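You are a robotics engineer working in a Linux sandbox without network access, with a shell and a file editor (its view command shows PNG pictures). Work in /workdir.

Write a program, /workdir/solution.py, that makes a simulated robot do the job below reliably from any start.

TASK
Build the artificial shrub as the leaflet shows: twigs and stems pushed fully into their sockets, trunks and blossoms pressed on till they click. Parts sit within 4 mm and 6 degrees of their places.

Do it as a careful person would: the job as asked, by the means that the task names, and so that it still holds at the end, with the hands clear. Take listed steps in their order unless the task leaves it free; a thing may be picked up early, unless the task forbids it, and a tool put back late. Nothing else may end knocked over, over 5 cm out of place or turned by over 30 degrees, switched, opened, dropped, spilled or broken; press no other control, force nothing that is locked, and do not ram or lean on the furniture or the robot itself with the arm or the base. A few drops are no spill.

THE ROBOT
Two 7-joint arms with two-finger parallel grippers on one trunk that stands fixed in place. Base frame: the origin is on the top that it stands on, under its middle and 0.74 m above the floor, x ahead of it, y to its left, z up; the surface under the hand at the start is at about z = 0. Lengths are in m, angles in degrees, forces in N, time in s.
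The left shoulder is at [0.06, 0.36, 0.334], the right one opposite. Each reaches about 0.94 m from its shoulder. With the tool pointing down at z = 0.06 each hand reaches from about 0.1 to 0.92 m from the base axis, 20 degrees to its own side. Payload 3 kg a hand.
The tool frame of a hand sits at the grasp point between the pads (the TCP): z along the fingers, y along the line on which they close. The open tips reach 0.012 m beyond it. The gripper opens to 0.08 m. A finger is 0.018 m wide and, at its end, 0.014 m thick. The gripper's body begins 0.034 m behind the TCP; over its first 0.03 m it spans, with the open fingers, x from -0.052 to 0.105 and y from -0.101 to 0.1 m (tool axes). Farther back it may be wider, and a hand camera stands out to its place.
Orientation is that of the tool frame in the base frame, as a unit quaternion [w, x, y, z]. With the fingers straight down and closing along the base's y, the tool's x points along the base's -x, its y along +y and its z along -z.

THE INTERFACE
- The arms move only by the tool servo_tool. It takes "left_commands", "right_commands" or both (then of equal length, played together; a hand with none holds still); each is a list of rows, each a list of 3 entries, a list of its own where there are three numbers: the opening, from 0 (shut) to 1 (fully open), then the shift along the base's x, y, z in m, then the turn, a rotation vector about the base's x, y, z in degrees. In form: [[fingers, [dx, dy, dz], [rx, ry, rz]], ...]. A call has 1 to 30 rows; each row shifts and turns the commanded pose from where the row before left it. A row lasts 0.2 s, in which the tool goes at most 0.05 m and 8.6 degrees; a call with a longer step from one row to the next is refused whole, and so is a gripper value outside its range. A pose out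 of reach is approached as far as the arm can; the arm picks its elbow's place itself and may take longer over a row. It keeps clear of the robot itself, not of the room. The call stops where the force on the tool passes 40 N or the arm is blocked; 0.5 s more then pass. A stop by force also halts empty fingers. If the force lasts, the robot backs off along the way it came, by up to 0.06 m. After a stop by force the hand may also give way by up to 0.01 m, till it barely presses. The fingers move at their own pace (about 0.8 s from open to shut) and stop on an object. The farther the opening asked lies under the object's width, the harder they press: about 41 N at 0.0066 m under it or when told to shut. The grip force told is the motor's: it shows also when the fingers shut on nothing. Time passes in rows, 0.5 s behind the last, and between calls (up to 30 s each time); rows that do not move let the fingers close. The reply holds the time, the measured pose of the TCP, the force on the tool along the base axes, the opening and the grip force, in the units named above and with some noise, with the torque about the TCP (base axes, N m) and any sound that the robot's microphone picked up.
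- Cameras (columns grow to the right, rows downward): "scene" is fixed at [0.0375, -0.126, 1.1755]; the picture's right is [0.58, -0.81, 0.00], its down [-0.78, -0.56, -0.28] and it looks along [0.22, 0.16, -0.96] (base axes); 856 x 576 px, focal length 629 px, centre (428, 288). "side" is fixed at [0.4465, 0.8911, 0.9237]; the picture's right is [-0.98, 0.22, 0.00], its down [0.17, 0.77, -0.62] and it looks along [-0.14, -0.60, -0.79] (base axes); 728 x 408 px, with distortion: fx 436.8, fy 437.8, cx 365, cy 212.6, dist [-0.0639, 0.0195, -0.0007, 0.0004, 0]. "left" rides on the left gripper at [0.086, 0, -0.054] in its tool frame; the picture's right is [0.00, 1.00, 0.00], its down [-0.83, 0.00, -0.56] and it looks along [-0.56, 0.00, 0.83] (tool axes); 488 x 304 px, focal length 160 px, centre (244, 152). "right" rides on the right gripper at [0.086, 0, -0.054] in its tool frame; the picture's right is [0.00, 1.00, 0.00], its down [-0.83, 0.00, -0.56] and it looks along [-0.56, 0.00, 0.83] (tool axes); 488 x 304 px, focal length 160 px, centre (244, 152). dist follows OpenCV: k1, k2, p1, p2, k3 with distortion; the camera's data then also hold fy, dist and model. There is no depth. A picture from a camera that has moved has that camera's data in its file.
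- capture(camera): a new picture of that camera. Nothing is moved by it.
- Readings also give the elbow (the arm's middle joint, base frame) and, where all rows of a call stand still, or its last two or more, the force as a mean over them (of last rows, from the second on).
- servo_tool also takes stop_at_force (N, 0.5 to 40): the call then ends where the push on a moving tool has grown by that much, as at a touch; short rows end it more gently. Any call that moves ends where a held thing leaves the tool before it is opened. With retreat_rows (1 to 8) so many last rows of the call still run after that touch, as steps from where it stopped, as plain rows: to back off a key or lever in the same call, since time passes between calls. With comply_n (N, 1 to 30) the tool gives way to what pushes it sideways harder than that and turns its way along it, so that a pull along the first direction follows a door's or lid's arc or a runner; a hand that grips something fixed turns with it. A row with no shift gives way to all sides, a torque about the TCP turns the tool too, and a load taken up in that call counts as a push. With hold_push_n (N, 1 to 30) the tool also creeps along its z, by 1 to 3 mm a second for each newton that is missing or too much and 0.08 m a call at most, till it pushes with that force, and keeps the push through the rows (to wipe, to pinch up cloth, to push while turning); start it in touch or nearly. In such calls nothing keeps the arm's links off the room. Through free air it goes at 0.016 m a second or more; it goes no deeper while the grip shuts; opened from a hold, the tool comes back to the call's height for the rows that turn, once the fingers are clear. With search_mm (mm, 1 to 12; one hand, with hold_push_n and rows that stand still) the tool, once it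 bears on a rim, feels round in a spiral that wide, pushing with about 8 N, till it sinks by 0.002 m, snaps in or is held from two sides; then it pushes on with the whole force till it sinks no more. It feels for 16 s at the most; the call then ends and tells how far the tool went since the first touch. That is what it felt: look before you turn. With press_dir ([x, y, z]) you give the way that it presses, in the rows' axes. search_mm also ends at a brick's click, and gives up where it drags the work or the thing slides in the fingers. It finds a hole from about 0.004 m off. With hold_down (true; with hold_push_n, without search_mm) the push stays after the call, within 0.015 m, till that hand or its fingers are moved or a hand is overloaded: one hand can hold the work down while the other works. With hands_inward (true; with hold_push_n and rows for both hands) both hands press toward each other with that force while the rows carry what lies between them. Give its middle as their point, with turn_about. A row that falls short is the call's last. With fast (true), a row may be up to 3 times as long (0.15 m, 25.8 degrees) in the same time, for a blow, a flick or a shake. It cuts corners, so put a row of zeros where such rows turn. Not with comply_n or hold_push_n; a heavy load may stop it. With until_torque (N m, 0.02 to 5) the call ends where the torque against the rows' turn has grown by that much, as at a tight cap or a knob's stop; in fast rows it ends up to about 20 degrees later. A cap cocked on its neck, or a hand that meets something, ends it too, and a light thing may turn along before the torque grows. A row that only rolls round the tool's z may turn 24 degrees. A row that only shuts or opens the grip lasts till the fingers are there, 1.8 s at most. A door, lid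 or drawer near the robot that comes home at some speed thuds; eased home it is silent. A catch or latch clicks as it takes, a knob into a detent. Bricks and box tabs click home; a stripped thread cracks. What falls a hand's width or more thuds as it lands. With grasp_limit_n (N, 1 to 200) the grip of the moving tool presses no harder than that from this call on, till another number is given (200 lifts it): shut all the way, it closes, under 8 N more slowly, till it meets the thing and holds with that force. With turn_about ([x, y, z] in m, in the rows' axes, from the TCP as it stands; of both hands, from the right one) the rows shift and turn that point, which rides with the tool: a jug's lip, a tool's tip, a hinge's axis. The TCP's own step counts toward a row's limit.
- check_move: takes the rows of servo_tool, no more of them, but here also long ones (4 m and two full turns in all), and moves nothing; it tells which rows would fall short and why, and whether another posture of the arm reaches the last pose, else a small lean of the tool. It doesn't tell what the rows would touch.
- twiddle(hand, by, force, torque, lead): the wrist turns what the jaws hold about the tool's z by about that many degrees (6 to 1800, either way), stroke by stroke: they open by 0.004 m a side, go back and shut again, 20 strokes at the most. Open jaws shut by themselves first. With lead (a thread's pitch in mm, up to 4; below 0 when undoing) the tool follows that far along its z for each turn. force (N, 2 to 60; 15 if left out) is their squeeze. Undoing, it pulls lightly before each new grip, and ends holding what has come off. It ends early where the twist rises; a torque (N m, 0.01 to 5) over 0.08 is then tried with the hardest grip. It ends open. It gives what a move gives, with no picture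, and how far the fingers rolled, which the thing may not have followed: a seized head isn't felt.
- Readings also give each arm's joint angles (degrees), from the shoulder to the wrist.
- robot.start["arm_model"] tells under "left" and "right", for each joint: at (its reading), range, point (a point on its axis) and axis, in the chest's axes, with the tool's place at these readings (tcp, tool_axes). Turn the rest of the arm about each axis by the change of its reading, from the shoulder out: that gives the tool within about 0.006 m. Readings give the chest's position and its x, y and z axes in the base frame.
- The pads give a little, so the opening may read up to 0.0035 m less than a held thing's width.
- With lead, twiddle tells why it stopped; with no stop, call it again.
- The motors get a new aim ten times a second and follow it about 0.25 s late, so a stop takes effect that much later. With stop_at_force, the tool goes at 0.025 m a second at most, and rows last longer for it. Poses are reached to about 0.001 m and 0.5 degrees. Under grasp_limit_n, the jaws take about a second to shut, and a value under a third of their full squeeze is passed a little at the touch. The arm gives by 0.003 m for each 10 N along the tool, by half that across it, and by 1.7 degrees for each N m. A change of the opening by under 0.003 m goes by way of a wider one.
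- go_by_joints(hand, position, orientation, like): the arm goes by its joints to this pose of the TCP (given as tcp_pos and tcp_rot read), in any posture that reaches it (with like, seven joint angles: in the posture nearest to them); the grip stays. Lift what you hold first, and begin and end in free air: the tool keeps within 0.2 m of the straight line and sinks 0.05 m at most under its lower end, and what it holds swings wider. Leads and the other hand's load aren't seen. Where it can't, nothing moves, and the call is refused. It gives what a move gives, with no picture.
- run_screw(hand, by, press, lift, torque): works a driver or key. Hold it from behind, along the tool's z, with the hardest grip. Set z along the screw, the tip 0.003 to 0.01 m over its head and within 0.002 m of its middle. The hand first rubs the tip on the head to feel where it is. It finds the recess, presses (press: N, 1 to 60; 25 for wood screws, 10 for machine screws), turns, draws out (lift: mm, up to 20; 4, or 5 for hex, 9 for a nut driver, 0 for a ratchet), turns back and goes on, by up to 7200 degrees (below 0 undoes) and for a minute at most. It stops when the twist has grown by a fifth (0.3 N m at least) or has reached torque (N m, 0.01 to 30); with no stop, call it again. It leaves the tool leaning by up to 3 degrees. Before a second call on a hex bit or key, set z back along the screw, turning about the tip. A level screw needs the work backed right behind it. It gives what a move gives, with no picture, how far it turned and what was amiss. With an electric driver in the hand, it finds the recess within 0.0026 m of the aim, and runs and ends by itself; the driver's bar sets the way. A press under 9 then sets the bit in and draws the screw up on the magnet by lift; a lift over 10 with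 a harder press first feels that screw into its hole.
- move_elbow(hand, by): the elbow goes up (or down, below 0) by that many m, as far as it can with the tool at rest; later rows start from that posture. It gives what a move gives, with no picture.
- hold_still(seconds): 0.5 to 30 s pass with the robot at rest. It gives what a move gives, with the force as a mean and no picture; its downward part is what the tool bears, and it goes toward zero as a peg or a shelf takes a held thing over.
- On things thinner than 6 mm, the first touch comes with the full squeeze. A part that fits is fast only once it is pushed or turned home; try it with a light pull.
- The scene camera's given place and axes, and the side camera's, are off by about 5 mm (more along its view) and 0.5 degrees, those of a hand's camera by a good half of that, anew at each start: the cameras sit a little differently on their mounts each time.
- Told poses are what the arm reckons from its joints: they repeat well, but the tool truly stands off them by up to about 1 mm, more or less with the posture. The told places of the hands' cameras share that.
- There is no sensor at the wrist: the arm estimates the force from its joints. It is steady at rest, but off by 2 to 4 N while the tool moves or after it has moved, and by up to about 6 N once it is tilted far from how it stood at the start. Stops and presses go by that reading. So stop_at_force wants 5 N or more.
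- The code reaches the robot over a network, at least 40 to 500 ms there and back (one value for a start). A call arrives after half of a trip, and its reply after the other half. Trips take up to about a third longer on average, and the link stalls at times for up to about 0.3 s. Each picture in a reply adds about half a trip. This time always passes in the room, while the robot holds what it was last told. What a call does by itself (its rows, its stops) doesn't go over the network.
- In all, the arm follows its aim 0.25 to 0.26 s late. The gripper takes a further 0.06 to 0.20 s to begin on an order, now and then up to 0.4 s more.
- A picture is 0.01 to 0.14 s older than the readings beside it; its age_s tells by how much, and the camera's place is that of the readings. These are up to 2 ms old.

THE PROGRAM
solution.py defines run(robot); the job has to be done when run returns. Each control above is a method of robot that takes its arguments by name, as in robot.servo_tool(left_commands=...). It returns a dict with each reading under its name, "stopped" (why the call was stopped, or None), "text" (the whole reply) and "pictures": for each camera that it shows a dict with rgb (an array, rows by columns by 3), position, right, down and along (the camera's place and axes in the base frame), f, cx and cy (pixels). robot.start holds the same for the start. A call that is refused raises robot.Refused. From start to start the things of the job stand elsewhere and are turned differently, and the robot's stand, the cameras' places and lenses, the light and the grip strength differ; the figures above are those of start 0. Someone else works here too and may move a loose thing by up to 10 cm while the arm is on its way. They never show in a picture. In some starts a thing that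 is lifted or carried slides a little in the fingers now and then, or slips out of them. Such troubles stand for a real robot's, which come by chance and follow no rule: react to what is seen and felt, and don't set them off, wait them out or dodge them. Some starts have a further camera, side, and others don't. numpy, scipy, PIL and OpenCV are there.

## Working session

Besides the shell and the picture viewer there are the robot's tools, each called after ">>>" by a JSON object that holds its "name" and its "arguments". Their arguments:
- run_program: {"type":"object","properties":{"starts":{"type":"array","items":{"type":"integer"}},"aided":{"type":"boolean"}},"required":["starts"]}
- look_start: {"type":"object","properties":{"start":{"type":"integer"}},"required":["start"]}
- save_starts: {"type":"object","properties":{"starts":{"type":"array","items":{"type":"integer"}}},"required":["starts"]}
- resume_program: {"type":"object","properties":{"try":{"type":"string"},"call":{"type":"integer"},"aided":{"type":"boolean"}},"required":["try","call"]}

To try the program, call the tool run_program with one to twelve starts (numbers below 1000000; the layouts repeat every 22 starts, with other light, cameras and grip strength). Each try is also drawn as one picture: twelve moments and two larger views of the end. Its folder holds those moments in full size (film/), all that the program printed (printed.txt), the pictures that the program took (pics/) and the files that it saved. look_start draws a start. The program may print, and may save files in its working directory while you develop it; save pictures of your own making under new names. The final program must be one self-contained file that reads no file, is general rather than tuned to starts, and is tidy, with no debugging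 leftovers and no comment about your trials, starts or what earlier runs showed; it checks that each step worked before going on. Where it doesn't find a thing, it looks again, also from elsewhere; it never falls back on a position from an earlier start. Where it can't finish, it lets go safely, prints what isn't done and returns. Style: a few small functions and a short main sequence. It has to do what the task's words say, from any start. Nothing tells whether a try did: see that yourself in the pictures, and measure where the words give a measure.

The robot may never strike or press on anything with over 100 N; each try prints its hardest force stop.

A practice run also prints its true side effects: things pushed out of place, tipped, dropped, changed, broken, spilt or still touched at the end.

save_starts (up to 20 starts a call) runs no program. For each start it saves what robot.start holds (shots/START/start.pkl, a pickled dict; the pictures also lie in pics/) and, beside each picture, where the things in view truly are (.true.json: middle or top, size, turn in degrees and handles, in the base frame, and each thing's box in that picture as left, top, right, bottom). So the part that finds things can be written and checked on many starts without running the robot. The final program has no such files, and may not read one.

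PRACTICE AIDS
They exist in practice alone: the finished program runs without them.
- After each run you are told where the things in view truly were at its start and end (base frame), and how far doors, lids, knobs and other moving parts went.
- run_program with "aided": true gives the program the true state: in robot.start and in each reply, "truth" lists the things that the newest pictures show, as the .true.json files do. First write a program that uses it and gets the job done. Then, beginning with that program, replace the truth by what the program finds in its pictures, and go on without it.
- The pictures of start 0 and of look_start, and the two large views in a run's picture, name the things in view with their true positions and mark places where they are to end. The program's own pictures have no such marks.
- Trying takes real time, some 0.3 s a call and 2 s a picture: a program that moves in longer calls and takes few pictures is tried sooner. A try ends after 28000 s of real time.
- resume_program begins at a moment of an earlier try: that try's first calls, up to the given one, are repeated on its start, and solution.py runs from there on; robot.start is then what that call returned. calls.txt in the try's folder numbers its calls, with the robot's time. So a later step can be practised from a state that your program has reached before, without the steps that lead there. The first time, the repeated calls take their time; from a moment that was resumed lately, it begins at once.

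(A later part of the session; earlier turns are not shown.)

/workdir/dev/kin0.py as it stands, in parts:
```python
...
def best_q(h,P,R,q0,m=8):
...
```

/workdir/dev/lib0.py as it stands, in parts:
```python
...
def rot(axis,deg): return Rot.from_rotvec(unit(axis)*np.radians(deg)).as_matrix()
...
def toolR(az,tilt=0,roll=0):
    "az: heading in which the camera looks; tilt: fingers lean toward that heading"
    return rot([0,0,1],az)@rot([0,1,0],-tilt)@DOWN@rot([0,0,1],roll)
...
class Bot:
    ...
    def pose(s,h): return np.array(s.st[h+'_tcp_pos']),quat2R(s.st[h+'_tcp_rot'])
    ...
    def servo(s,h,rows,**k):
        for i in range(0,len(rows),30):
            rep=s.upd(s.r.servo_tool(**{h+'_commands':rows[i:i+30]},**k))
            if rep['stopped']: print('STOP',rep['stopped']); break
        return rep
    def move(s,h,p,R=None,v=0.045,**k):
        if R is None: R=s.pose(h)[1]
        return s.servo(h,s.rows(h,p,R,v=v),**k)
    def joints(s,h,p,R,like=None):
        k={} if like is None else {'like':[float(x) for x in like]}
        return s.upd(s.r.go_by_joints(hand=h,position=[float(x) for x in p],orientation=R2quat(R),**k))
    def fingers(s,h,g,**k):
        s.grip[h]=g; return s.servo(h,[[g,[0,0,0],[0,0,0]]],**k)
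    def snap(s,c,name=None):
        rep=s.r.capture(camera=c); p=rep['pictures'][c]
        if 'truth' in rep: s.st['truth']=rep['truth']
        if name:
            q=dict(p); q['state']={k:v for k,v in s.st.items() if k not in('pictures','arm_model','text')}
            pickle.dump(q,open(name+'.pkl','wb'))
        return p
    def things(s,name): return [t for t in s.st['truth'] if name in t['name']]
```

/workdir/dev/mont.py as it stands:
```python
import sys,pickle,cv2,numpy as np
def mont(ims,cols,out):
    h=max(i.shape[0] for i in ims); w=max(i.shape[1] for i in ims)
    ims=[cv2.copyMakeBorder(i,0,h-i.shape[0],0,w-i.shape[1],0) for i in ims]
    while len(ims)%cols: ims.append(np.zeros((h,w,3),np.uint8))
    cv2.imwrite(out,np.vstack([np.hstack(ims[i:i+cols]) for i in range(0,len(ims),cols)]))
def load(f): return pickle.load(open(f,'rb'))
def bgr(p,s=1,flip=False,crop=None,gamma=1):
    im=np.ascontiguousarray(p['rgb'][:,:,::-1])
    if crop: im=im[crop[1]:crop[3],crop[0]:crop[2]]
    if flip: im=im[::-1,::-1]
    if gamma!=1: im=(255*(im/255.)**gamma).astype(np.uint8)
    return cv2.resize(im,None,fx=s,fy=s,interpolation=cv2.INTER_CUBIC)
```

>>> {"name": "run_program", "arguments": {"starts": [15], "aided": true}}

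```text
start 15: the program ran to its end; ended at 35 s after 28 calls; force stops 0; side effects: fc twig0 is still touched; picture: runs/006_start15/film.png
truly, at the start (base frame, m): green moss ring middle [0.276, -0.51, 0.008], turned -68.0 degrees; leafy twig middle [0.385, 0.253, 0.086], turned -45.0 degrees; leafy twig middle [0.385, 0.161, 0.086], turned -45.0 degrees; leafy twig middle [0.385, 0.069, 0.086], turned -45.0 degrees; leafy twig middle [0.447, -0.186, 0.076], turned -1.0 degrees; flower stem middle [0.36, -0.302, 0.055], turned -45.0 degrees; flower stem middle [0.444, -0.426, 0.045], turned 58.0 degrees; flower stem middle [0.251, -0.376, 0.045], turned 107.0 degrees; long lower trunk middle [0.164, -0.044, 0.053], turned 98.0 degrees; short upper trunk middle [0.273, 0.275, 0.04], turned -113.0 degrees; pink camellia blossom middle [0.18, -0.476, 0.015], turned 128.0 degrees; pink camellia blossom middle [0.206, -0.162, 0.015], turned -154.0 degrees; pink camellia blossom middle [0.184, -0.271, 0.015], turned -16.0 degrees; leaflet middle [0.61, -0.504, 0.133], turned -89.0 degrees; stem block middle [0.36, -0.39, 0.013], turned -90.0 degrees; weighted white planter middle [0.32, -0.15, 0.04], turned -90.0 degrees
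truly, at the end (base frame, m): green moss ring middle [0.276, -0.51, 0.008], turned -68.0 degrees; leafy twig middle [0.384, 0.253, 0.086], turned -45.0 degrees; leafy twig middle [0.385, 0.161, 0.086], turned -45.0 degrees; leafy twig middle [0.385, 0.069, 0.086], turned -45.0 degrees; leafy twig middle [0.447, -0.186, 0.076], turned -1.0 degrees; flower stem middle [0.36, -0.302, 0.055], turned -45.0 degrees; flower stem middle [0.444, -0.426, 0.045], turned 58.0 degrees; flower stem middle [0.251, -0.376, 0.045], turned 107.0 degrees; long lower trunk middle [0.164, -0.044, 0.053], turned 98.0 degrees; short upper trunk middle [0.273, 0.275, 0.04], turned -113.0 degrees; pink camellia blossom middle [0.18, -0.476, 0.015], turned 128.0 degrees; pink camellia blossom middle [0.206, -0.162, 0.015], turned -154.0 degrees; pink camellia blossom middle [0.184, -0.271, 0.015], turned -16.0 degrees; twig block middle [0.385, 0.115, 0.013], turned -90.0 degrees; trunk block middle [0.24, 0.08, 0.015], turned -90.0 degrees; leaflet middle [0.61, -0.504, 0.133], turned -89.0 degrees
{'name': 'leafy twig', 'centre': [0.385, 0.253, 0.086], 'size': [0.075, 0.077, 0.152], 'yaw': -45.0, 'tilt': 0, 'foot_top_z': [0.01, 0.162]}
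0.16 [0.4009 0.2697 0.1726] [0.5, -0.6, 1.1] {'name': 'leafy twig', 'centre': [0.385, 0.253, 0.086], 'size': [0.075, 0.077, 0.152], 'yaw': -45.0, 'tilt': 0, 'foot_top_z': [0.01, 0.162]}
0.15 [0.4026 0.2705 0.1618] [0.5, -0.6, 1.1] {'name': 'leafy twig', 'centre': [0.385, 0.253, 0.086], 'size': [0.075, 0.077, 0.152], 'yaw': -45.0, 'tilt': 0, 'foot_top_z': [0.01, 0.162]}
STOP stopped in row 1 (left hand): the force on the tool changed by as much as was asked; the commanded pose now lies on the row's line, as far along as the tool got
0.14 [0.4023 0.2704 0.1567] [1.2, 0.3, 0.5] {'name': 'leafy twig', 'centre': [0.385, 0.253, 0.086], 'size': [0.075, 0.077, 0.152], 'yaw': -45.0, 'tilt': 0, 'foot_top_z': [0.01, 0.162]}
STOP stopped in row 1 (left hand): the force on the tool changed by as much as was asked; the commanded pose now lies on the row's line, as far along as the tool got
0.13 [0.4025 0.2698 0.1568] [1.0, -0.1, 1.0] {'name': 'leafy twig', 'centre': [0.385, 0.252, 0.086], 'size': [0.075, 0.077, 0.152], 'yaw': -46.0, 'tilt': 0, 'foot_top_z': [0.01, 0.162]}
STOP stopped in row 1 (left hand): the force on the tool changed by as much as was asked; the commanded pose now lies on the row's line, as far along as the tool got
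0.12 [0.4022 0.2701 0.1567] [1.9, -1.3, 0.6] {'name': 'leafy twig', 'centre': [0.384, 0.253, 0.086], 'size': [0.075, 0.077, 0.152], 'yaw': -46.0, 'tilt': 0, 'foot_top_z': [0.01, 0.162]}
STOP stopped in row 1 (left hand): the force on the tool changed by as much as was asked; the commanded pose now lies on the row's line, as far along as the tool got
0.11 [0.4025 0.2701 0.1567] [1.0, -0.3, 2.0] {'name': 'leafy twig', 'centre': [0.384, 0.253, 0.086], 'size': [0.075, 0.077, 0.152], 'yaw': -45.0, 'tilt': 0, 'foot_top_z': [0.01, 0.162]}
STOP stopped in row 1 (left hand): the force on the tool changed by as much as was asked; the commanded pose now lies on the row's line, as far along as the tool got
0.1 [0.4033 0.2707 0.1565] [2.3, -2.1, 3.7] {'name': 'leafy twig', 'centre': [0.385, 0.253, 0.086], 'size': [0.075, 0.077, 0.152], 'yaw': -45.0, 'tilt': 0, 'foot_top_z': [0.01, 0.162]}
```

```bash
cd /workdir; python3 -c "
import sys; sys.path.insert(0,'dev')
from mont import *
f=lambda n:load(f'runs/006_start15/{n}.pkl')
mont([bgr(f(n),1.6,True,(80,0,410,304),0.7) for n in ('hand-180','hand-135','hand-90','hand0','hand90','probe0.1')],3,'tmp/a.png')"
```

```text
(no output)
```

View /workdir/tmp/a.png

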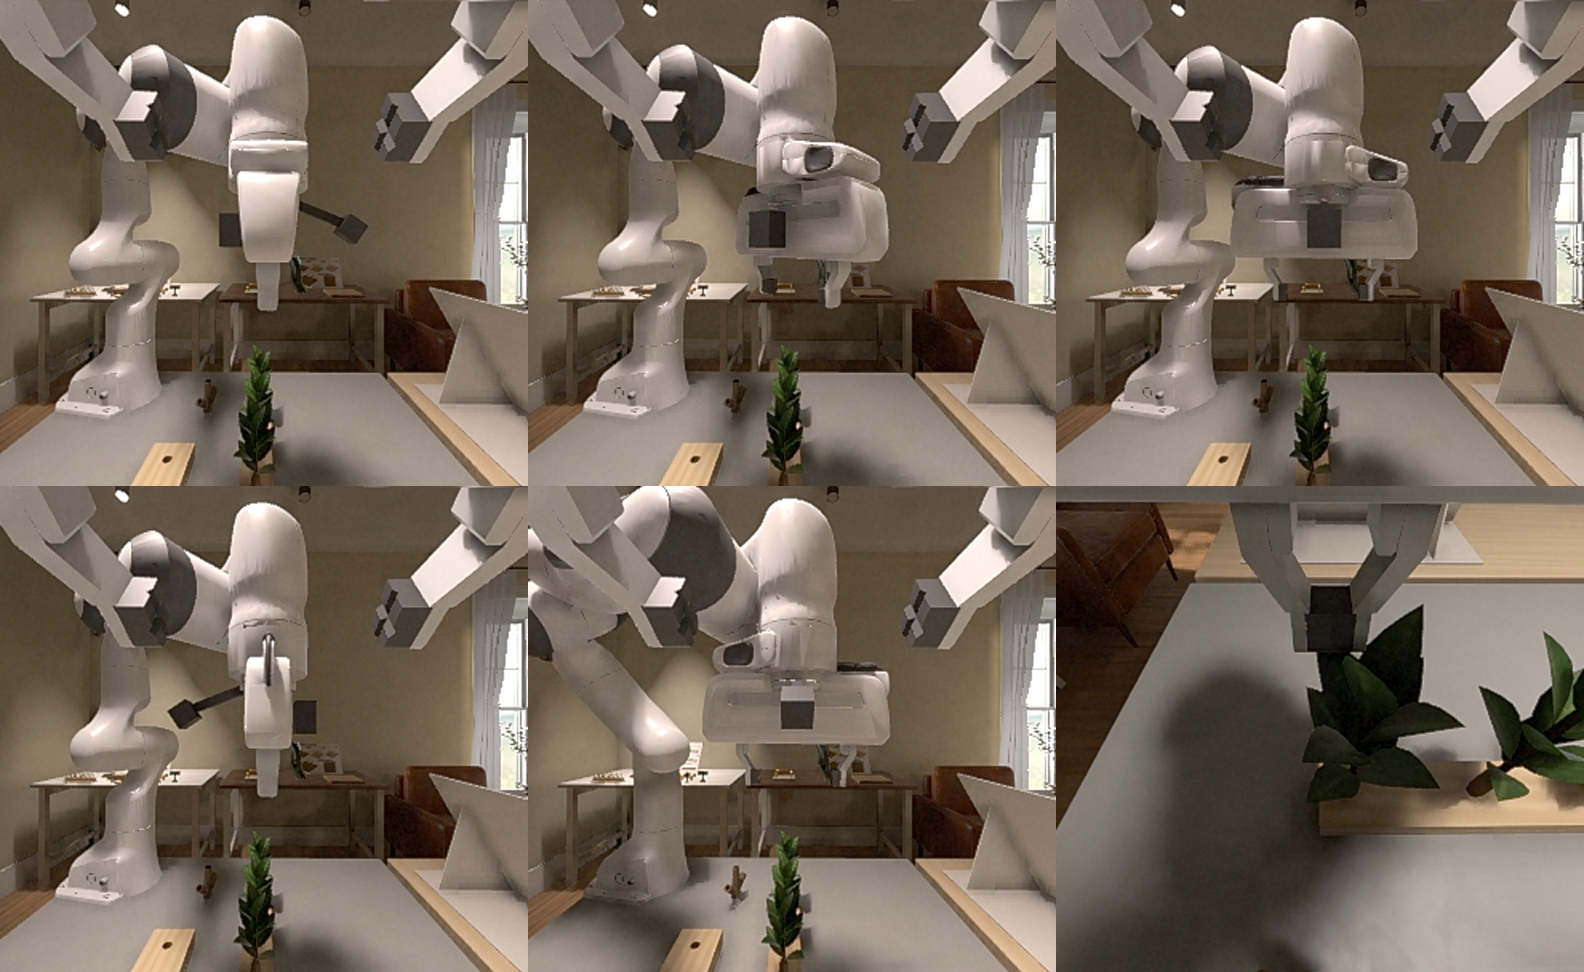

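```bash
cd /workdir; cat >> dev/mont.py <<'E'
def proj(p,X):
    d=np.asarray(X,float)-p['position']; z=d@p['along']
    return np.stack([p['cx']+p['f']*(d@p['right'])/z,p['cy']+p['f']*(d@p['down'])/z],-1)
def rectify(p,o,u,v,ur,vr,ppm=5,gamma=0.55,grid=10):
    U,V=np.meshgrid(np.arange(ur[0],ur[1],1/ppm),np.arange(vr[1],vr[0],-1/ppm))
    X=np.asarray(o)+U[...,None]*np.asarray(u)/1000+V[...,None]*np.asarray(v)/1000
    m=(proj(p,X)-0.5).astype(np.float32)
    im=cv2.remap(bgr(p,gamma=gamma),m[...,0],m[...,1],cv2.INTER_CUBIC)
    ov=im.copy()
    for a in range(int(np.ceil(ur[0]/grid))*grid,ur[1],grid):
        x=int((a-ur[0])*ppm); cv2.line(ov,(x,0),(x,9999),(255,255,0),1); cv2.putText(im,str(a),(x+1,12),0,0.4,(0,255,255),1)
    for a in range(int(np.ceil(vr[0]/grid))*grid,vr[1],grid):
        y=int((vr[1]-a)*ppm); cv2.line(ov,(0,y),(9999,y),(255,255,0),1); cv2.putText(im,str(a),(1,y-2),0,0.4,(0,255,255),1)
    return cv2.addWeighted(im,0.75,ov,0.25,0)
def hz(a): return np.array([np.cos(np.radians(a)),np.sin(np.radians(a)),0])
E
python3 -c "
import sys; sys.path.insert(0,'dev')
from mont import *
f=lambda n,r=0:load(f'runs/005_start{r}/{n}.pkl')
Z=[0,0,1]
ims=[rectify(f('low_55_-180',21),[.216,.243,0],hz(84),Z,(-45,45),(-5,115),6),rectify(f('low_55_90',21),[.216,.243,0],hz(-6),Z,(-45,45),(-5,115),6),rectify(f('up_55_-120',7),[.444,.203,0],hz(114),Z,(-45,45),(-5,115),6),
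rectify(f('stem_55_-180'),[.459,.13,0],hz(90),Z,(-45,45),(-5,115),6),rectify(f('twig_55_-60'),[.508,.479,0],hz(-139),Z,(-45,45),(35,155),6),rectify(f('twig_55_30'),[.508,.479,0],hz(-49),Z,(-45,45),(35,155),6)]
mont(ims,3,'tmp/a.png')"
```

```text
(no output)
```

View /workdir/tmp/a.png

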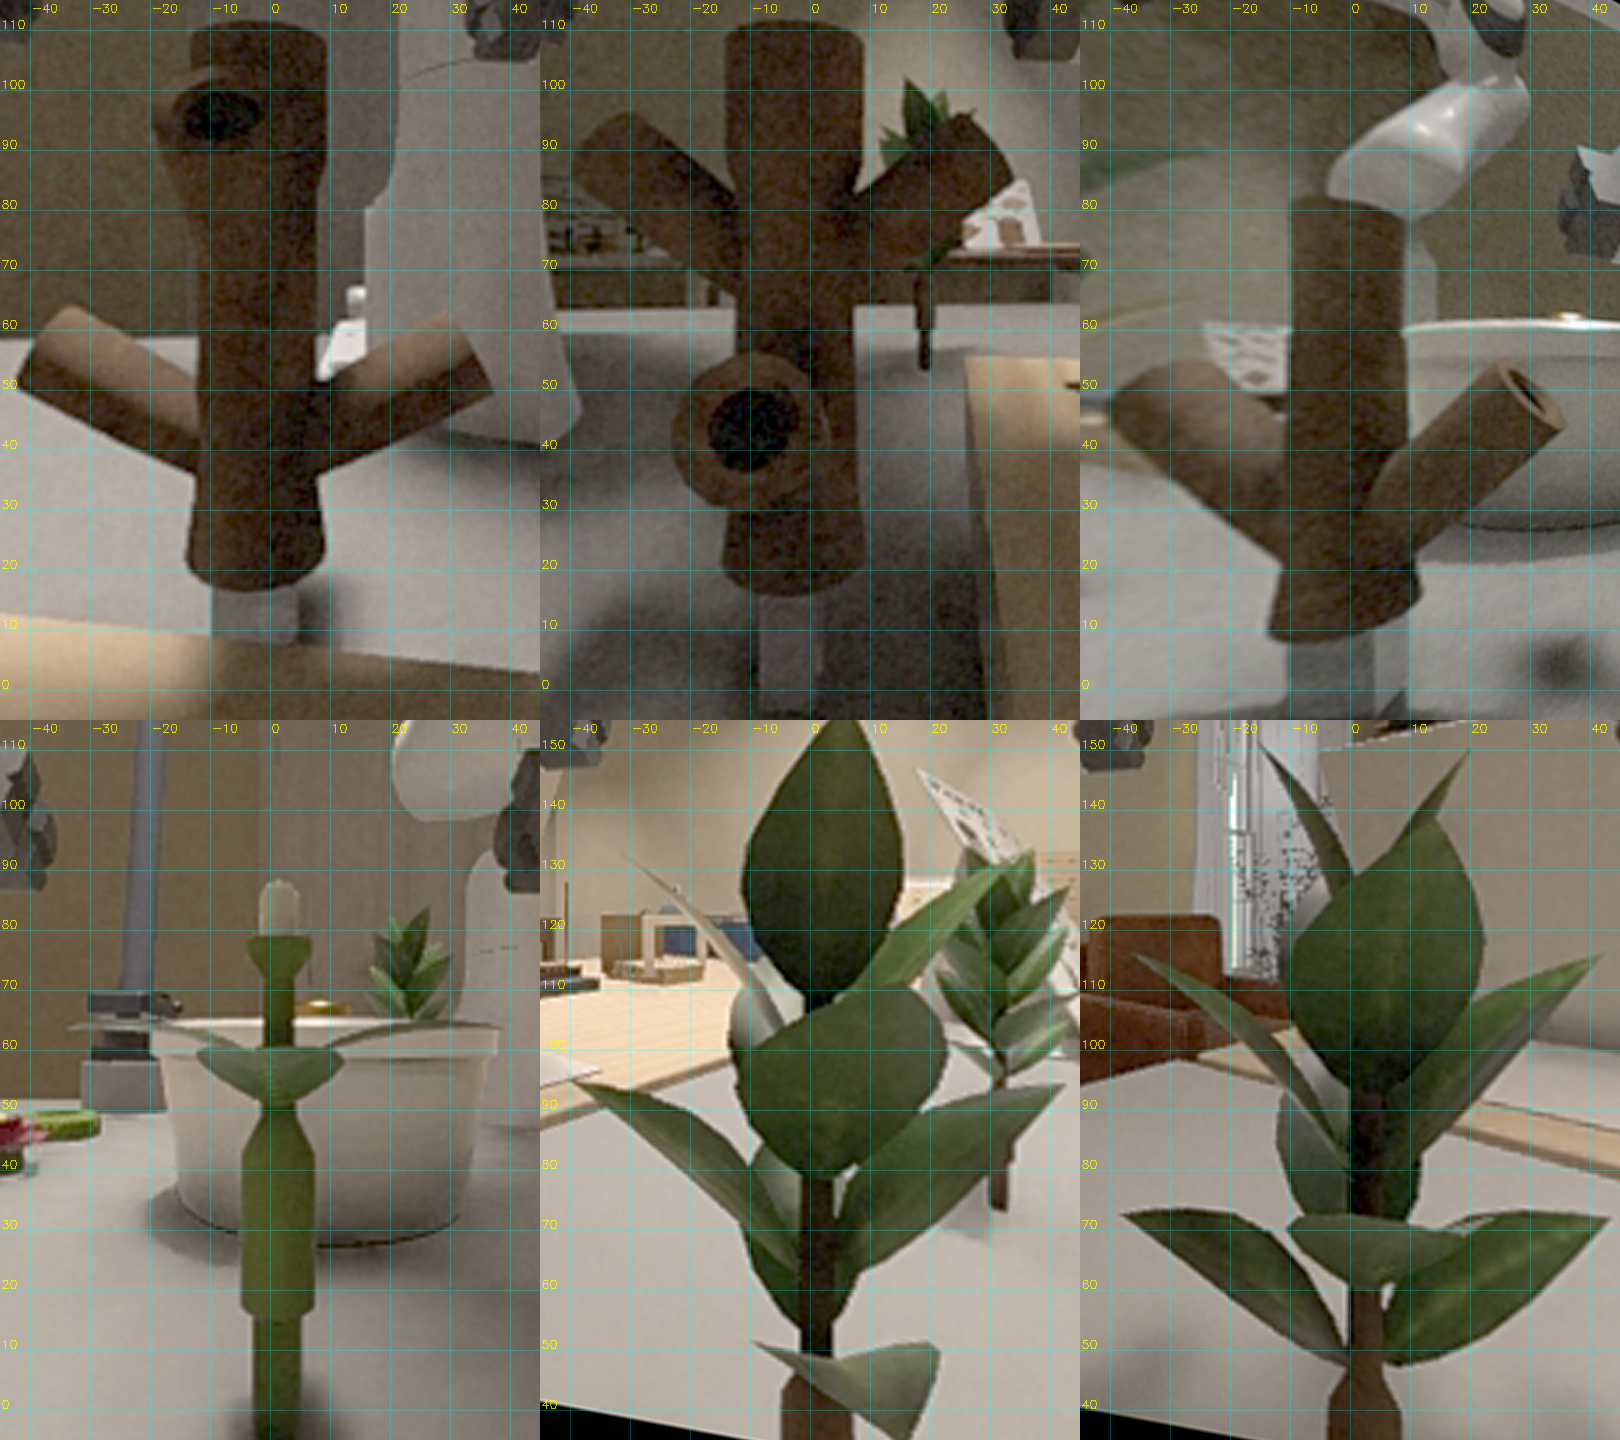

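```bash
cd /workdir
cat > dev/util.py <<'E'
def go(b,h,P,R):
    q=best_q(h,np.array(P),R,b.st[h+'_joint angles'],4)
    if q is None: print('no ik',P); return False
    try: b.joints(h,P,R,q)
    except b.r.Refused as e: print('refused',e); return False
    return True
def tw(b,n,xy):
    return min(b.things(n),key=lambda t:np.linalg.norm(np.array(t['centre'][:len(xy)])-xy))
def rel(b,h,n,tag,name=None):
    b.snap(h,name); P,R=b.pose(h); t=tw(b,n,P+R[:,2]*0.03)
    print(tag,'w',b.st[h+'_grip_width'],'F',b.st[h+'_contact_force'],'rel',np.round(R.T@(np.array(t['centre'])-P)*1000,1),'z',round(P[2],4),'yaw',t['yaw'],'tilt',t['tilt'])
    return t
def wrap(a,p=360): return (a+p/2)%p-p/2
E
cat > dev/e4.py <<'E'
def run(robot):
    b=Bot(robot); h='left'
    go(b,'right',[0.35,-0.5,0.42],toolR(0,0))
    for xy,rel_az,z,op in (((0.385,0.253),90,0.130,0.6),((0.385,0.161),0,0.139,0.42),((0.385,0.069),45,0.122,0.7),((0.447,-0.186),90,0.140,0.6)):
        t=tw(b,'leafy',xy); c=np.array(t['centre']); z0=t['foot_top_z'][0]; print('==',rel_az,z)
        az=wrap(t['yaw']+rel_az,180); R=toolR(az,0)
        go(b,h,c*[1,1,0]+[0,0,0.26],R); b.fingers(h,op)
        b.move(h,c*[1,1,0]+[0,0,0.18],R)
        b.move(h,c*[1,1,0]+[0,0,z+z0],R,stop_at_force=6); rel(b,h,'leafy','down')
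        b.fingers(h,0,grasp_limit_n=20); rel(b,h,'leafy','shut',f'g{rel_az}_{z}')
        P=b.pose(h)[0]
        b.move(h,P+[0,0,0.03],R,v=0.01); rel(b,h,'leafy','lift')
        b.move(h,P+[0,0,0.2],R); 
        R2=R@rot([0,1,0],40); b.move(h,P+[0,0,0.2],R2); rel(b,h,'leafy','tilt')
        b.move(h,P+[0,0,0.2],R); rel(b,h,'leafy','back')
        Q=np.array([0.5,0.3+len(str(z))*0.0+rel_az*0.001+ (z-0.13)*5,P[2]+0.2]); b.move(h,Q,R); Q[2]=z+0.01; b.move(h,Q,R)
        for F in (5,10,15):
            b.move(h,b.pose(h)[0]-[0,0,0.015],R,v=0.002,stop_at_force=F); rel(b,h,'leafy',f'push{F}')
        b.fingers(h,op); b.move(h,b.pose(h)[0]+[0,0,0.12],R)
E
cat dev/lib0.py dev/kin0.py dev/util.py dev/e4.py > solution.py
```

```text
(no output)
```

>>> {"name": "run_program", "arguments": {"starts": [15], "aided": true}}

```text
start 15: the program ran to its end; ended at 116 s after 97 calls; force stops 0; side effects: fc twig0 on the floor; picture: runs/007_start15/film.png
truly, at the start (base frame, m): green moss ring middle [0.276, -0.51, 0.008], turned -68.0 degrees; leafy twig middle [0.385, 0.253, 0.086], turned -45.0 degrees; leafy twig middle [0.385, 0.161, 0.086], turned -45.0 degrees; leafy twig middle [0.385, 0.069, 0.086], turned -45.0 degrees; leafy twig middle [0.447, -0.186, 0.076], turned -1.0 degrees; flower stem middle [0.36, -0.302, 0.055], turned -45.0 degrees; flower stem middle [0.444, -0.426, 0.045], turned 58.0 degrees; flower stem middle [0.251, -0.376, 0.045], turned 107.0 degrees; long lower trunk middle [0.164, -0.044, 0.053], turned 98.0 degrees; short upper trunk middle [0.273, 0.275, 0.04], turned -113.0 degrees; pink camellia blossom middle [0.18, -0.476, 0.015], turned 128.0 degrees; pink camellia blossom middle [0.206, -0.162, 0.015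], turned -154.0 degrees; pink camellia blossom middle [0.184, -0.271, 0.015], turned -16.0 degrees; leaflet middle [0.61, -0.504, 0.133], turned -89.0 degrees; stem block middle [0.36, -0.39, 0.013], turned -90.0 degrees; weighted white planter middle [0.32, -0.15, 0.04], turned -90.0 degrees
truly, at the end (base frame, m): green moss ring middle [0.276, -0.51, 0.008], turned -68.0 degrees; leafy twig middle [0.431, 0.324, -0.717], turned 179.0 degrees; leafy twig middle [0.385, 0.161, 0.086], turned -45.0 degrees; leafy twig middle [0.502, 0.219, 0.023], turned -11.0 degrees; leafy twig middle [0.485, 0.315, 0.076], turned -1.0 degrees; flower stem middle [0.36, -0.302, 0.055], turned -45.0 degrees; flower stem middle [0.444, -0.426, 0.045], turned 58.0 degrees; flower stem middle [0.251, -0.376, 0.045], turned 107.0 degrees; long lower trunk middle [0.164, -0.044, 0.053], turned 98.0 degrees; short upper trunk middle [0.273, 0.275, 0.04], turned -113.0 degrees; pink camellia blossom middle [0.18, -0.476, 0.015], turned 128.0 degrees; pink camellia blossom middle [0.206, -0.162, 0.015], turned -154.0 degrees; pink camellia blossom middle [0.184, -0.271, 0.015], turned -16.0 degrees; leaflet middle [0.61, -0.504, 0.133], turned -89.0 degrees; stem block middle [0.36, -0.39, 0.013], turned -90.0 degrees
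 70.4] z 0.1564 yaw -45.0 tilt 0
shut w 0.0165 F [1.6, -2.2, 11.6] rel [-0.3  1.3 73.7] z 0.1597 yaw -44.0 tilt 1
STOP stopped in row 2 (left hand): the held thing left the tool; the commanded pose is now the measured one
lift w 0.0 F [0.4, -0.9, 0.6] rel [ 0.1  0.  77.1] z 0.1631 yaw -45.0 tilt 0
tilt w 0.0 F [2.6, -2.5, 0.0] rel [-175.2    1.5  210.8] z 0.3601 yaw -45.0 tilt 0
back w 0.0 F [0.5, -2.1, 0.8] rel [  1.6  -1.1 273.4] z 0.3594 yaw -45.0 tilt 0
push5 w 0.0 F [0.7, -1.8, 1.5] rel [37.6 30.5 57.5] z 0.1336 yaw -46.0 tilt 0
push10 w 0.0 F [1.5, -2.2, 1.2] rel [37.6 30.9 42.2] z 0.1182 yaw -46.0 tilt 0
push15 w 0.0 F [1.3, -0.7, 2.8] rel [38.  30.9 27.6] z 0.1038 yaw -46.0 tilt 0
== 45 0.122
down w 0.056 F [0.8, -0.6, 1.4] rel [ 0.8  0.1 45.9] z 0.1319 yaw -45.0 tilt 0
shut w 0.0325 F [-0.5, -1.1, 2.4] rel [-0.   0.2 47.8] z 0.1338 yaw -57.0 tilt 1
lift w 0.0325 F [1.2, -1.2, 0.2] rel [ 0.1  0.8 48.7] z 0.1627 yaw -57.0 tilt 1
tilt w 0.0325 F [3.1, 0.3, -0.5] rel [-1.3  0.1 48.6] z 0.3342 yaw -64.0 tilt 40
back w 0.0322 F [1.1, -0.8, 0.3] rel [-1.   0.3 48.4] z 0.3334 yaw -57.0 tilt 0
STOP stopped in row 7 (left hand): the force on the tool changed by as much as was asked; the commanded pose now lies on the row's line, as far along as the tool got
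push5 w 0.0322 F [1.3, -0.5, 1.3] rel [-1.4  0.  48.2] z 0.1242 yaw -58.0 tilt 0
STOP stopped in row 4 (left hand): the force on the tool changed by as much as was asked; the commanded pose now lies on the row's line, as far along as the tool got
push10 w 0.0322 F [-0.1, -1.2, 1.7] rel [-1.2 -0.9 48.1] z 0.1241 yaw -58.0 tilt 0
STOP stopped in row 5 (left hand): the force on the tool changed by as much as was asked; the commanded pose now lies on the row's line, as far along as the tool got
push15 w 0.0322 F [1.3, -1.7, 1.4] rel [-1.4 -0.7 48.2] z 0.1242 yaw -58.0 tilt 1
== 90 0.14
down w 0.0481 F [-0.2, -2.0, 1.5] rel [-0.2 -0.1 63.6] z 0.1396 yaw -1.0 tilt 0
shut w 0.0278 F [0.1, -2.2, 1.8] rel [-0.2 -0.1 63.3] z 0.1393 yaw -1.0 tilt 0
lift w 0.0278 F [1.8, -0.1, 0.4] rel [-0.6 -0.1 63.3] z 0.1703 yaw -1.0 tilt 0
tilt w 0.0278 F [0.5, 0.8, 0.3] rel [-0.8  0.1 63.4] z 0.3392 yaw -1.0 tilt 40
back w 0.0278 F [0.2, -2.3, -0.3] rel [ 0.2  0.1 63.9] z 0.3399 yaw -2.0 tilt 0
push5 w 0.0275 F [2.1, -0.5, 2.8] rel [ 0.5 -0.1 62.2] z 0.3222 yaw 0.0 tilt 0
push10 w 0.0275 F [1.9, 1.5, 2.8] rel [-0.   0.4 62.9] z 0.3139 yaw 0.0 tilt 0
push15 w 0.0273 F [1.1, 0.3, 2.5] rel [ 0.4  0.3 62.8] z 0.3048 yaw 0.0 tilt 0
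```

```bash
cd /workdir; cut -c1-150 runs/007_start15/printed.txt | head -18; tail -7 runs/007_start15/printed.txt | cut -c1-200; python3 -c "
import sys; sys.path.insert(0,'dev')
from mont import *
f=lambda n:load(f'runs/007_start15/{n}.pkl')
mont([bgr(f(n),2.5,True,(160,10,330,200),0.6) for n in ('g90_0.13','g45_0.122','g90_0.14')],3,'tmp/a.png')"
```

```text
== 90 0.13
down w 0.0481 F [0.4, -3.4, 4.0] rel [ 0.1  0.3 54.7] z 0.1407 yaw -45.0 tilt 0
shut w 0.0206 F [1.2, -1.9, 1.8] rel [-0.5 -0.2 53.4] z 0.1394 yaw -45.0 tilt 0
lift w 0.0206 F [0.7, -2.2, -0.3] rel [-0.   0.2 54.2] z 0.1692 yaw -45.0 tilt 0
tilt w 0.0206 F [0.6, 0.4, 0.5] rel [-0.1  0.4 53.6] z 0.3401 yaw -45.0 tilt 40
back w 0.0206 F [0.9, -1.4, 1.6] rel [-0.  -0.2 53.3] z 0.3393 yaw -45.0 tilt 0
STOP stopped in row 8 (left hand): the force on the tool changed by as much as was asked; the commanded pose now lies on the row's line, as far along 
push5 w 0.0191 F [0.9, -0.7, 2.1] rel [-0.1  0.4 51.8] z 0.1288 yaw -45.0 tilt 0
STOP stopped in row 6 (left hand): the force on the tool changed by as much as was asked; the commanded pose now lies on the row's line, as far along 
push10 w 0.018 F [0.5, -1.6, 0.7] rel [ 0.   0.9 49.7] z 0.1257 yaw -45.0 tilt 1
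STOP stopped in row 6 (left hand): the force on the tool changed by as much as was asked; the commanded pose now lies on the row's line, as far along 
push15 w 0.0177 F [1.7, -0.9, 0.7] rel [ 1.5  1.6 49.3] z 0.1253 yaw -45.0 tilt 1
== 0 0.139
STOP stopped in row 1 (left hand): the force on the tool changed by as much as was asked; the commanded pose now lies on the row's line, as far along 
down w 0.0336 F [1.1, -2.5, 2.2] rel [-1.2  0.6 70.4] z 0.1564 yaw -45.0 tilt 0
shut w 0.0165 F [1.6, -2.2, 11.6] rel [-0.3  1.3 73.7] z 0.1597 yaw -44.0 tilt 1
STOP stopped in row 2 (left hand): the held thing left the tool; the commanded pose is now the measured one
lift w 0.0 F [0.4, -0.9, 0.6] rel [ 0.1  0.  77.1] z 0.1631 yaw -45.0 tilt 0
shut w 0.0278 F [0.1, -2.2, 1.8] rel [-0.2 -0.1 63.3] z 0.1393 yaw -1.0 tilt 0
lift w 0.0278 F [1.8, -0.1, 0.4] rel [-0.6 -0.1 63.3] z 0.1703 yaw -1.0 tilt 0
tilt w 0.0278 F [0.5, 0.8, 0.3] rel [-0.8  0.1 63.4] z 0.3392 yaw -1.0 tilt 40
back w 0.0278 F [0.2, -2.3, -0.3] rel [ 0.2  0.1 63.9] z 0.3399 yaw -2.0 tilt 0
push5 w 0.0275 F [2.1, -0.5, 2.8] rel [ 0.5 -0.1 62.2] z 0.3222 yaw 0.0 tilt 0
push10 w 0.0275 F [1.9, 1.5, 2.8] rel [-0.   0.4 62.9] z 0.3139 yaw 0.0 tilt 0
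push15 w 0.0273 F [1.1, 0.3, 2.5] rel [ 0.4  0.3 62.8] z 0.3048 yaw 0.0 tilt 0
```

View /workdir/tmp/a.png

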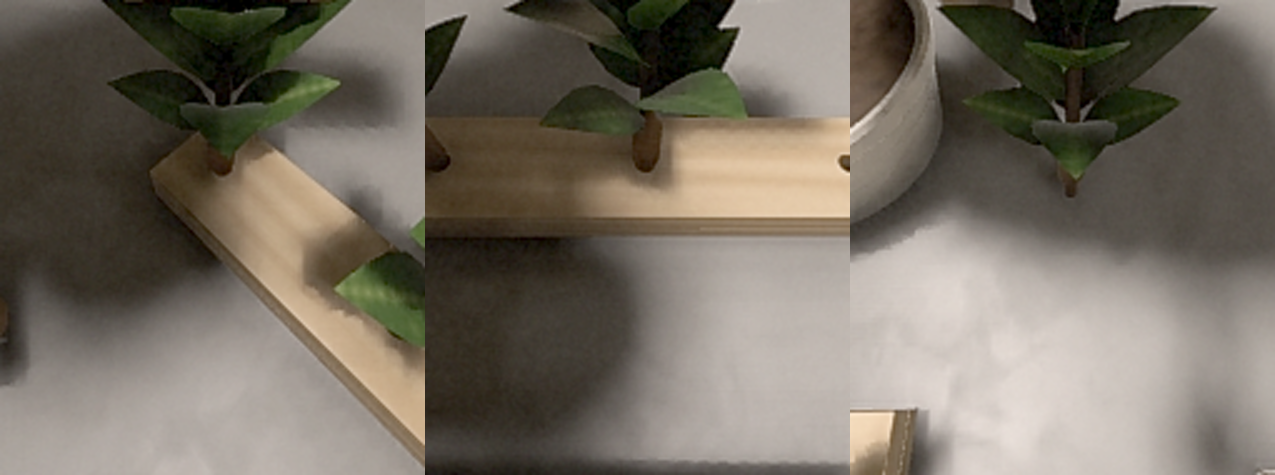

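```bash
cd /workdir
python3 -c "
import sys; sys.path.insert(0,'dev')
from mont import *
f=lambda n,r=0:load(f'runs/005_start{r}/{n}.pkl')
Z=[0,0,1]
X=[1,0,0];Y=[0,1,0]
ims=[rectify(f('pot_10_0',7),[.32,.15,0.08],[0,-1,0],X,(-30,30),(-30,30),8),rectify(f('pot_10_-60',7),[.32,.15,0.08],[0,-1,0],X,(-30,30),(-30,30),8),
rectify(f('up_55_-120',7),[.32,.15,0],hz(-120+90-30),Z,(-80,80),(0,110),3),
rectify(f('blos_10_60'),[.275,-.002,0.02],[0,-1,0],X,(-30,30),(-30,30),8),rectify(f('stem_55_-180'),[.275,-.002,0],Y,Z,(-30,30),(-10,50),8),rectify(f('twig_10_-120'),[.32,.15,0],hz(-210),Z,(-80,80),(-20,110),3)]
mont(ims,3,'tmp/a.png')"
```

```text
(no output)
```

View /workdir/tmp/a.png

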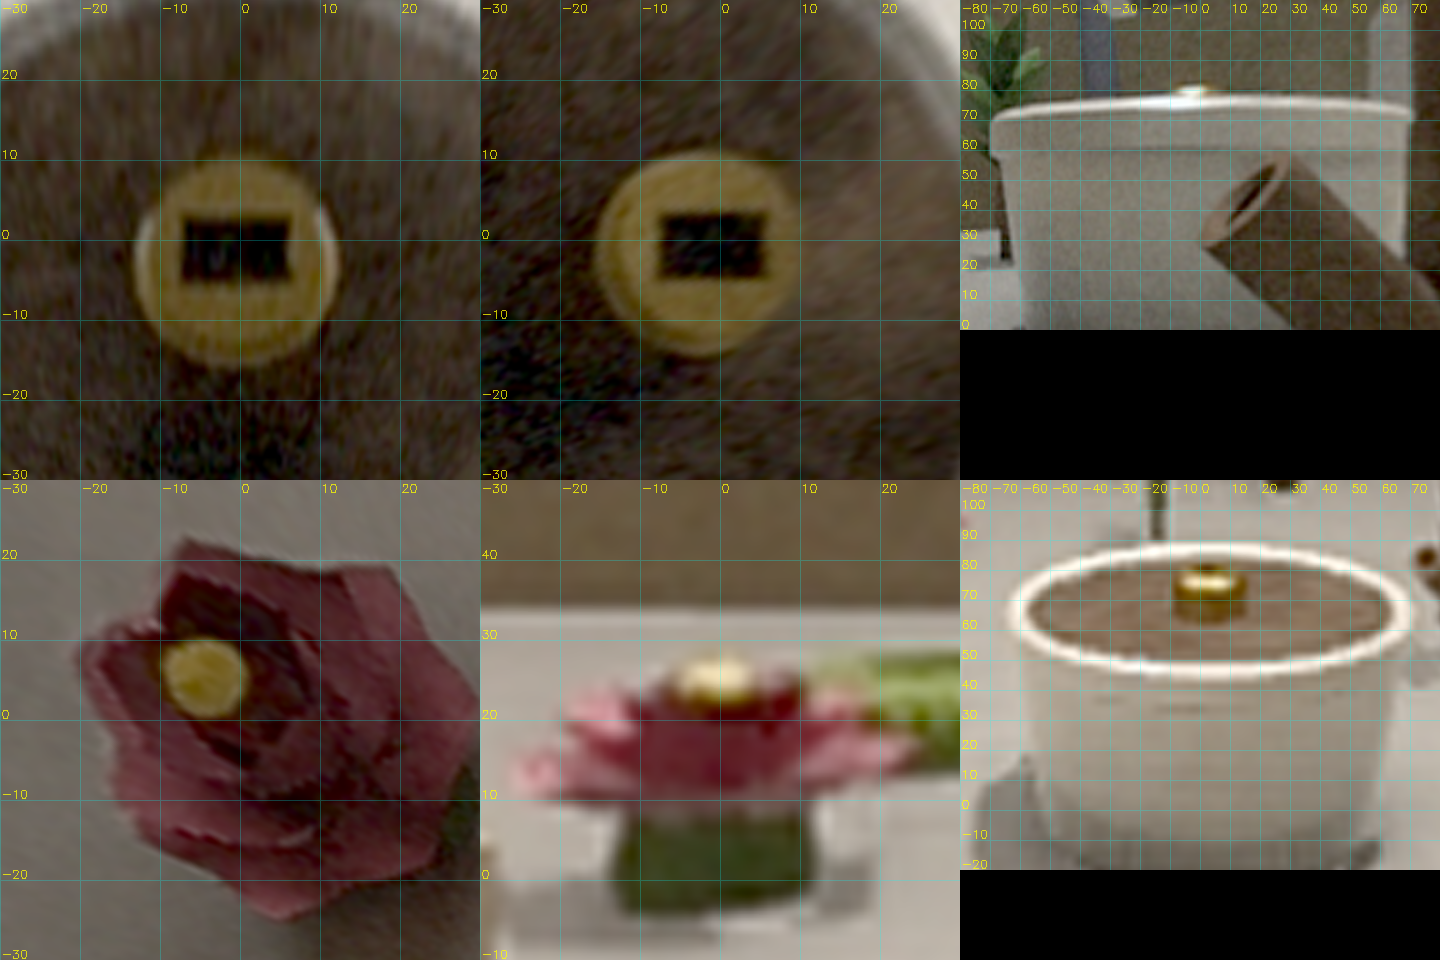

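```bash
cd /workdir; cat >> dev/util.py <<'E'
def short(rep):
    keep=[l for l in rep['text'].split('\n') if not any(l.startswith(k) for k in('left_','right_','chest','clock','right joints','left joints'))]
    return ' | '.join(keep)[:400]
def push(b,h,F,n=10,**k):
    rep=b.servo(h,[[b.grip[h],[0,0,0],[0,0,0]]]*n,hold_push_n=F,**k)
    print('  push',F,k,short(rep),'t',rep['clock'],rep[h+'_tcp_pos'],rep[h+'_contact_force']); return rep
def grab(b,h,P,R,op,F=25,up=0.12):
    P=np.array(P,float)
    go(b,h,[P[0],P[1],0.3],R); b.fingers(h,op); b.move(h,P+[0,0,0.04],R); b.move(h,P,R,v=0.02)
    b.fingers(h,0,grasp_limit_n=F); print('  grab w',b.st[h+'_grip_width'],b.st[h+'_gripper_force'])
    b.move(h,P+[0,0,0.02],R,v=0.01); b.move(h,[P[0],P[1],0.3],R)
def show(b,n,xyz):
    b.snap('scene'); t=tw(b,n,np.array(xyz)); print('  ',n,t['centre'],t['yaw'],t['tilt'])
E
cat > dev/e5.py <<'E'
def run(robot):
    b=Bot(robot); pot=np.array([0.32,-0.15,0])
    go(b,'left',[0.4,0.3,0.4],toolR(0,0))
    h='right'; c=np.array(tw(b,'ring',(0,0))['centre'])
    R=toolR(0,0); grab(b,h,[c[0],c[1],0.015],R,0.9,15); rel(b,h,'ring','ring','ringheld')
    b.move(h,pot+[0,0,0.3]); b.move(h,pot+[0,0,0.11]); b.snap(h,'ringabove'); b.move(h,pot+[0,0,0.075],v=0.005,stop_at_force=6); rel(b,h,'ring','ring down')
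    push(b,h,8); rel(b,h,'ring','ring down')
    b.fingers(h,0.9); b.move(h,pot+[0,0,0.2]); show(b,'ring',pot); b.snap(h,'ringon')
    t=tw(b,'lower',(0,0)); c=np.array(t['centre']); R=toolR(wrap(t['yaw']+90,180),0)
    grab(b,h,[c[0],c[1],0.095],R,0.6,40); rel(b,h,'lower','low','lowheld')
    R=toolR(0,0); b.move(h,pot+[0,0,0.3],R); b.move(h,pot+[0,0,0.08+0.095+0.004],R); b.snap(h,'lowabove')
    b.move(h,pot+[0,0,0.15],R,v=0.003,stop_at_force=6); rel(b,h,'lower','low down')
    for F in (5,10,15,20,28): push(b,h,F,5); rel(b,h,'lower','low down')
    b.fingers(h,0.6); b.move(h,pot+[0,0,0.3]); show(b,'lower',pot); show(b,'weighted',pot)
    go(b,h,[0.35,-0.5,0.42],toolR(0,0))
E
cat dev/lib0.py dev/kin0.py dev/util.py dev/e5.py > solution.py
```

```text
(no output)
```

>>> {"name": "run_program", "arguments": {"starts": [15], "aided": true}}

```text
start 15: the program ran to its end; ended at 58 s after 48 calls; force stops 0; side effects: none; picture: runs/008_start15/film.png
truly, at the start (base frame, m): green moss ring middle [0.276, -0.51, 0.008], turned -68.0 degrees; leafy twig middle [0.385, 0.253, 0.086], turned -45.0 degrees; leafy twig middle [0.385, 0.161, 0.086], turned -45.0 degrees; leafy twig middle [0.385, 0.069, 0.086], turned -45.0 degrees; leafy twig middle [0.447, -0.186, 0.076], turned -1.0 degrees; flower stem middle [0.36, -0.302, 0.055], turned -45.0 degrees; flower stem middle [0.444, -0.426, 0.045], turned 58.0 degrees; flower stem middle [0.251, -0.376, 0.045], turned 107.0 degrees; long lower trunk middle [0.164, -0.044, 0.053], turned 98.0 degrees; short upper trunk middle [0.273, 0.275, 0.04], turned -113.0 degrees; pink camellia blossom middle [0.18, -0.476, 0.015], turned 128.0 degrees; pink camellia blossom middle [0.206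, -0.162, 0.015], turned -154.0 degrees; pink camellia blossom middle [0.184, -0.271, 0.015], turned -16.0 degrees; leaflet middle [0.61, -0.504, 0.133], turned -89.0 degrees; stem block middle [0.36, -0.39, 0.013], turned -90.0 degrees; weighted white planter middle [0.32, -0.15, 0.04], turned -90.0 degrees
truly, at the end (base frame, m): green moss ring middle [0.319, -0.15, 0.074], turned -68.0 degrees; leafy twig middle [0.385, 0.253, 0.086], turned -45.0 degrees; leafy twig middle [0.385, 0.161, 0.086], turned -45.0 degrees; leafy twig middle [0.385, 0.069, 0.086], turned -45.0 degrees; leafy twig middle [0.447, -0.186, 0.076], turned -1.0 degrees; flower stem middle [0.36, -0.302, 0.055], turned -45.0 degrees; flower stem middle [0.444, -0.426, 0.045], turned 58.0 degrees; flower stem middle [0.251, -0.376, 0.045], turned 107.0 degrees; long lower trunk middle [0.32, -0.15, 0.111], turned 90.0 degrees; short upper trunk middle [0.273, 0.275, 0.04], turned -113.0 degrees; pink camellia blossom middle [0.18, -0.476, 0.015], turned 128.0 degrees; pink camellia blossom middle [0.206, -0.162, 0.015], turned -154.0 degrees; pink camellia blossom middle [0.184, -0.271, 0.015], turned -16.0 degrees; leaflet middle [0.61, -0.504, 0.133], turned -89.0 degrees; stem block middle [0.36, -0.39, 0.013], turned -90.0 degrees; twig block middle [0.385, 0.115, 0.013], turned -90.0 degrees
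  grab w 0.0551 13.2
ring w 0.0551 F [-1.6, -0.7, 0.5] rel [ 0.4 -0.3  7.5] z 0.3005 yaw -68.0 tilt 0
STOP stopped in row 8 (right hand): the force on the tool changed by as much as was asked; the commanded pose now lies on the row's line, as far along as the tool got
ring down w 0.0551 F [-0.5, -0.9, 1.0] rel [-0.2  0.3  6.4] z 0.0804 yaw -68.0 tilt 0
  push 8 {}  t 24.1 [0.32, -0.1503, 0.0804] [-2.6, 0.1, 7.3]
ring down w 0.0551 F [-2.6, 0.1, 7.3] rel [0.  0.3 6.4] z 0.0804 yaw -68.0 tilt 0
   ring [0.32, -0.15, 0.074] -68.0 0
  grab w 0.0206 37.0
low w 0.0206 F [-0.1, -0.4, -1.5] rel [-0.7  0.1 41.5] z 0.2995 yaw 98.0 tilt 0
STOP stopped in row 10 (right hand): the force on the tool changed by as much as was asked; the commanded pose now lies on the row's line, as far along as the tool got
low down w 0.0206 F [-0.7, 0.3, -0.5] rel [-0.9 -0.  41.9] z 0.1529 yaw 90.0 tilt 0
  push 5 {}  t 45.7 [0.3192, -0.1499, 0.1529] [-1.3, -1.4, 5.6]
low down w 0.0206 F [-1.3, -1.4, 5.6] rel [-0.9 -0.1 41.9] z 0.1529 yaw 90.0 tilt 0
  push 10 {}  t 47.4 [0.3192, -0.1499, 0.1529] [-3.9, -1.8, 9.1]
low down w 0.0206 F [-3.9, -1.8, 9.1] rel [-0.9 -0.1 41.9] z 0.1529 yaw 90.0 tilt 0
  push 15 {}  t 49.1 [0.3193, -0.1499, 0.1529] [-5.9, -2.6, 12.7]
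low down w 0.0206 F [-5.9, -2.6, 12.7] rel [-0.8 -0.1 41.9] z 0.1529 yaw 90.0 tilt 0
  push 20 {}  t 50.8 [0.3193, -0.1498, 0.1529] [-6.6, -3.3, 14.6]
low down w 0.0206 F [-6.6, -3.3, 14.6] rel [-0.8 -0.3 41.9] z 0.1529 yaw 90.0 tilt 0
  push 28 {}  t 52.4 [0.3193, -0.1497, 0.1528] [-9.0, -6.0, 26.9]
low down w 0.0206 F [-9.0, -6.0, 26.9] rel [-0.7 -0.4 41.8] z 0.1528 yaw 90.0 tilt 0
   lower [0.32, -0.15, 0.111] 90.0 0
   weighted [0.32, -0.15, 0.04] -90.0 0
```

```bash
cd /workdir; cut -c1-260 $(ls -d runs/* | tail -1)/printed.txt | head -12; tail -1 $(ls -d runs/* | tail -1)/calls.txt
```

```text
  grab w 0.0551 13.2
ring w 0.0551 F [-1.6, -0.7, 0.5] rel [ 0.4 -0.3  7.5] z 0.3005 yaw -68.0 tilt 0
STOP stopped in row 8 (right hand): the force on the tool changed by as much as was asked; the commanded pose now lies on the row's line, as far along as the tool got
ring down w 0.0551 F [-0.5, -0.9, 1.0] rel [-0.2  0.3  6.4] z 0.0804 yaw -68.0 tilt 0
  push 8 {}  t 24.1 [0.32, -0.1503, 0.0804] [-2.6, 0.1, 7.3]
ring down w 0.0551 F [-2.6, 0.1, 7.3] rel [0.  0.3 6.4] z 0.0804 yaw -68.0 tilt 0
   ring [0.32, -0.15, 0.074] -68.0 0
  grab w 0.0206 37.0
low w 0.0206 F [-0.1, -0.4, -1.5] rel [-0.7  0.1 41.5] z 0.2995 yaw 98.0 tilt 0
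STOP stopped in row 10 (right hand): the force on the tool changed by as much as was asked; the commanded pose now lies on the row's line, as far along as the tool got
low down w 0.0206 F [-0.7, 0.3, -0.5] rel [-0.9 -0.  41.9] z 0.1529 yaw 90.0 tilt 0
  push 5 {}  t 45.7 [0.3192, -0.1499, 0.1529] [-1.3, -1.4, 5.6]
48 57.9 s go_by_joints
```

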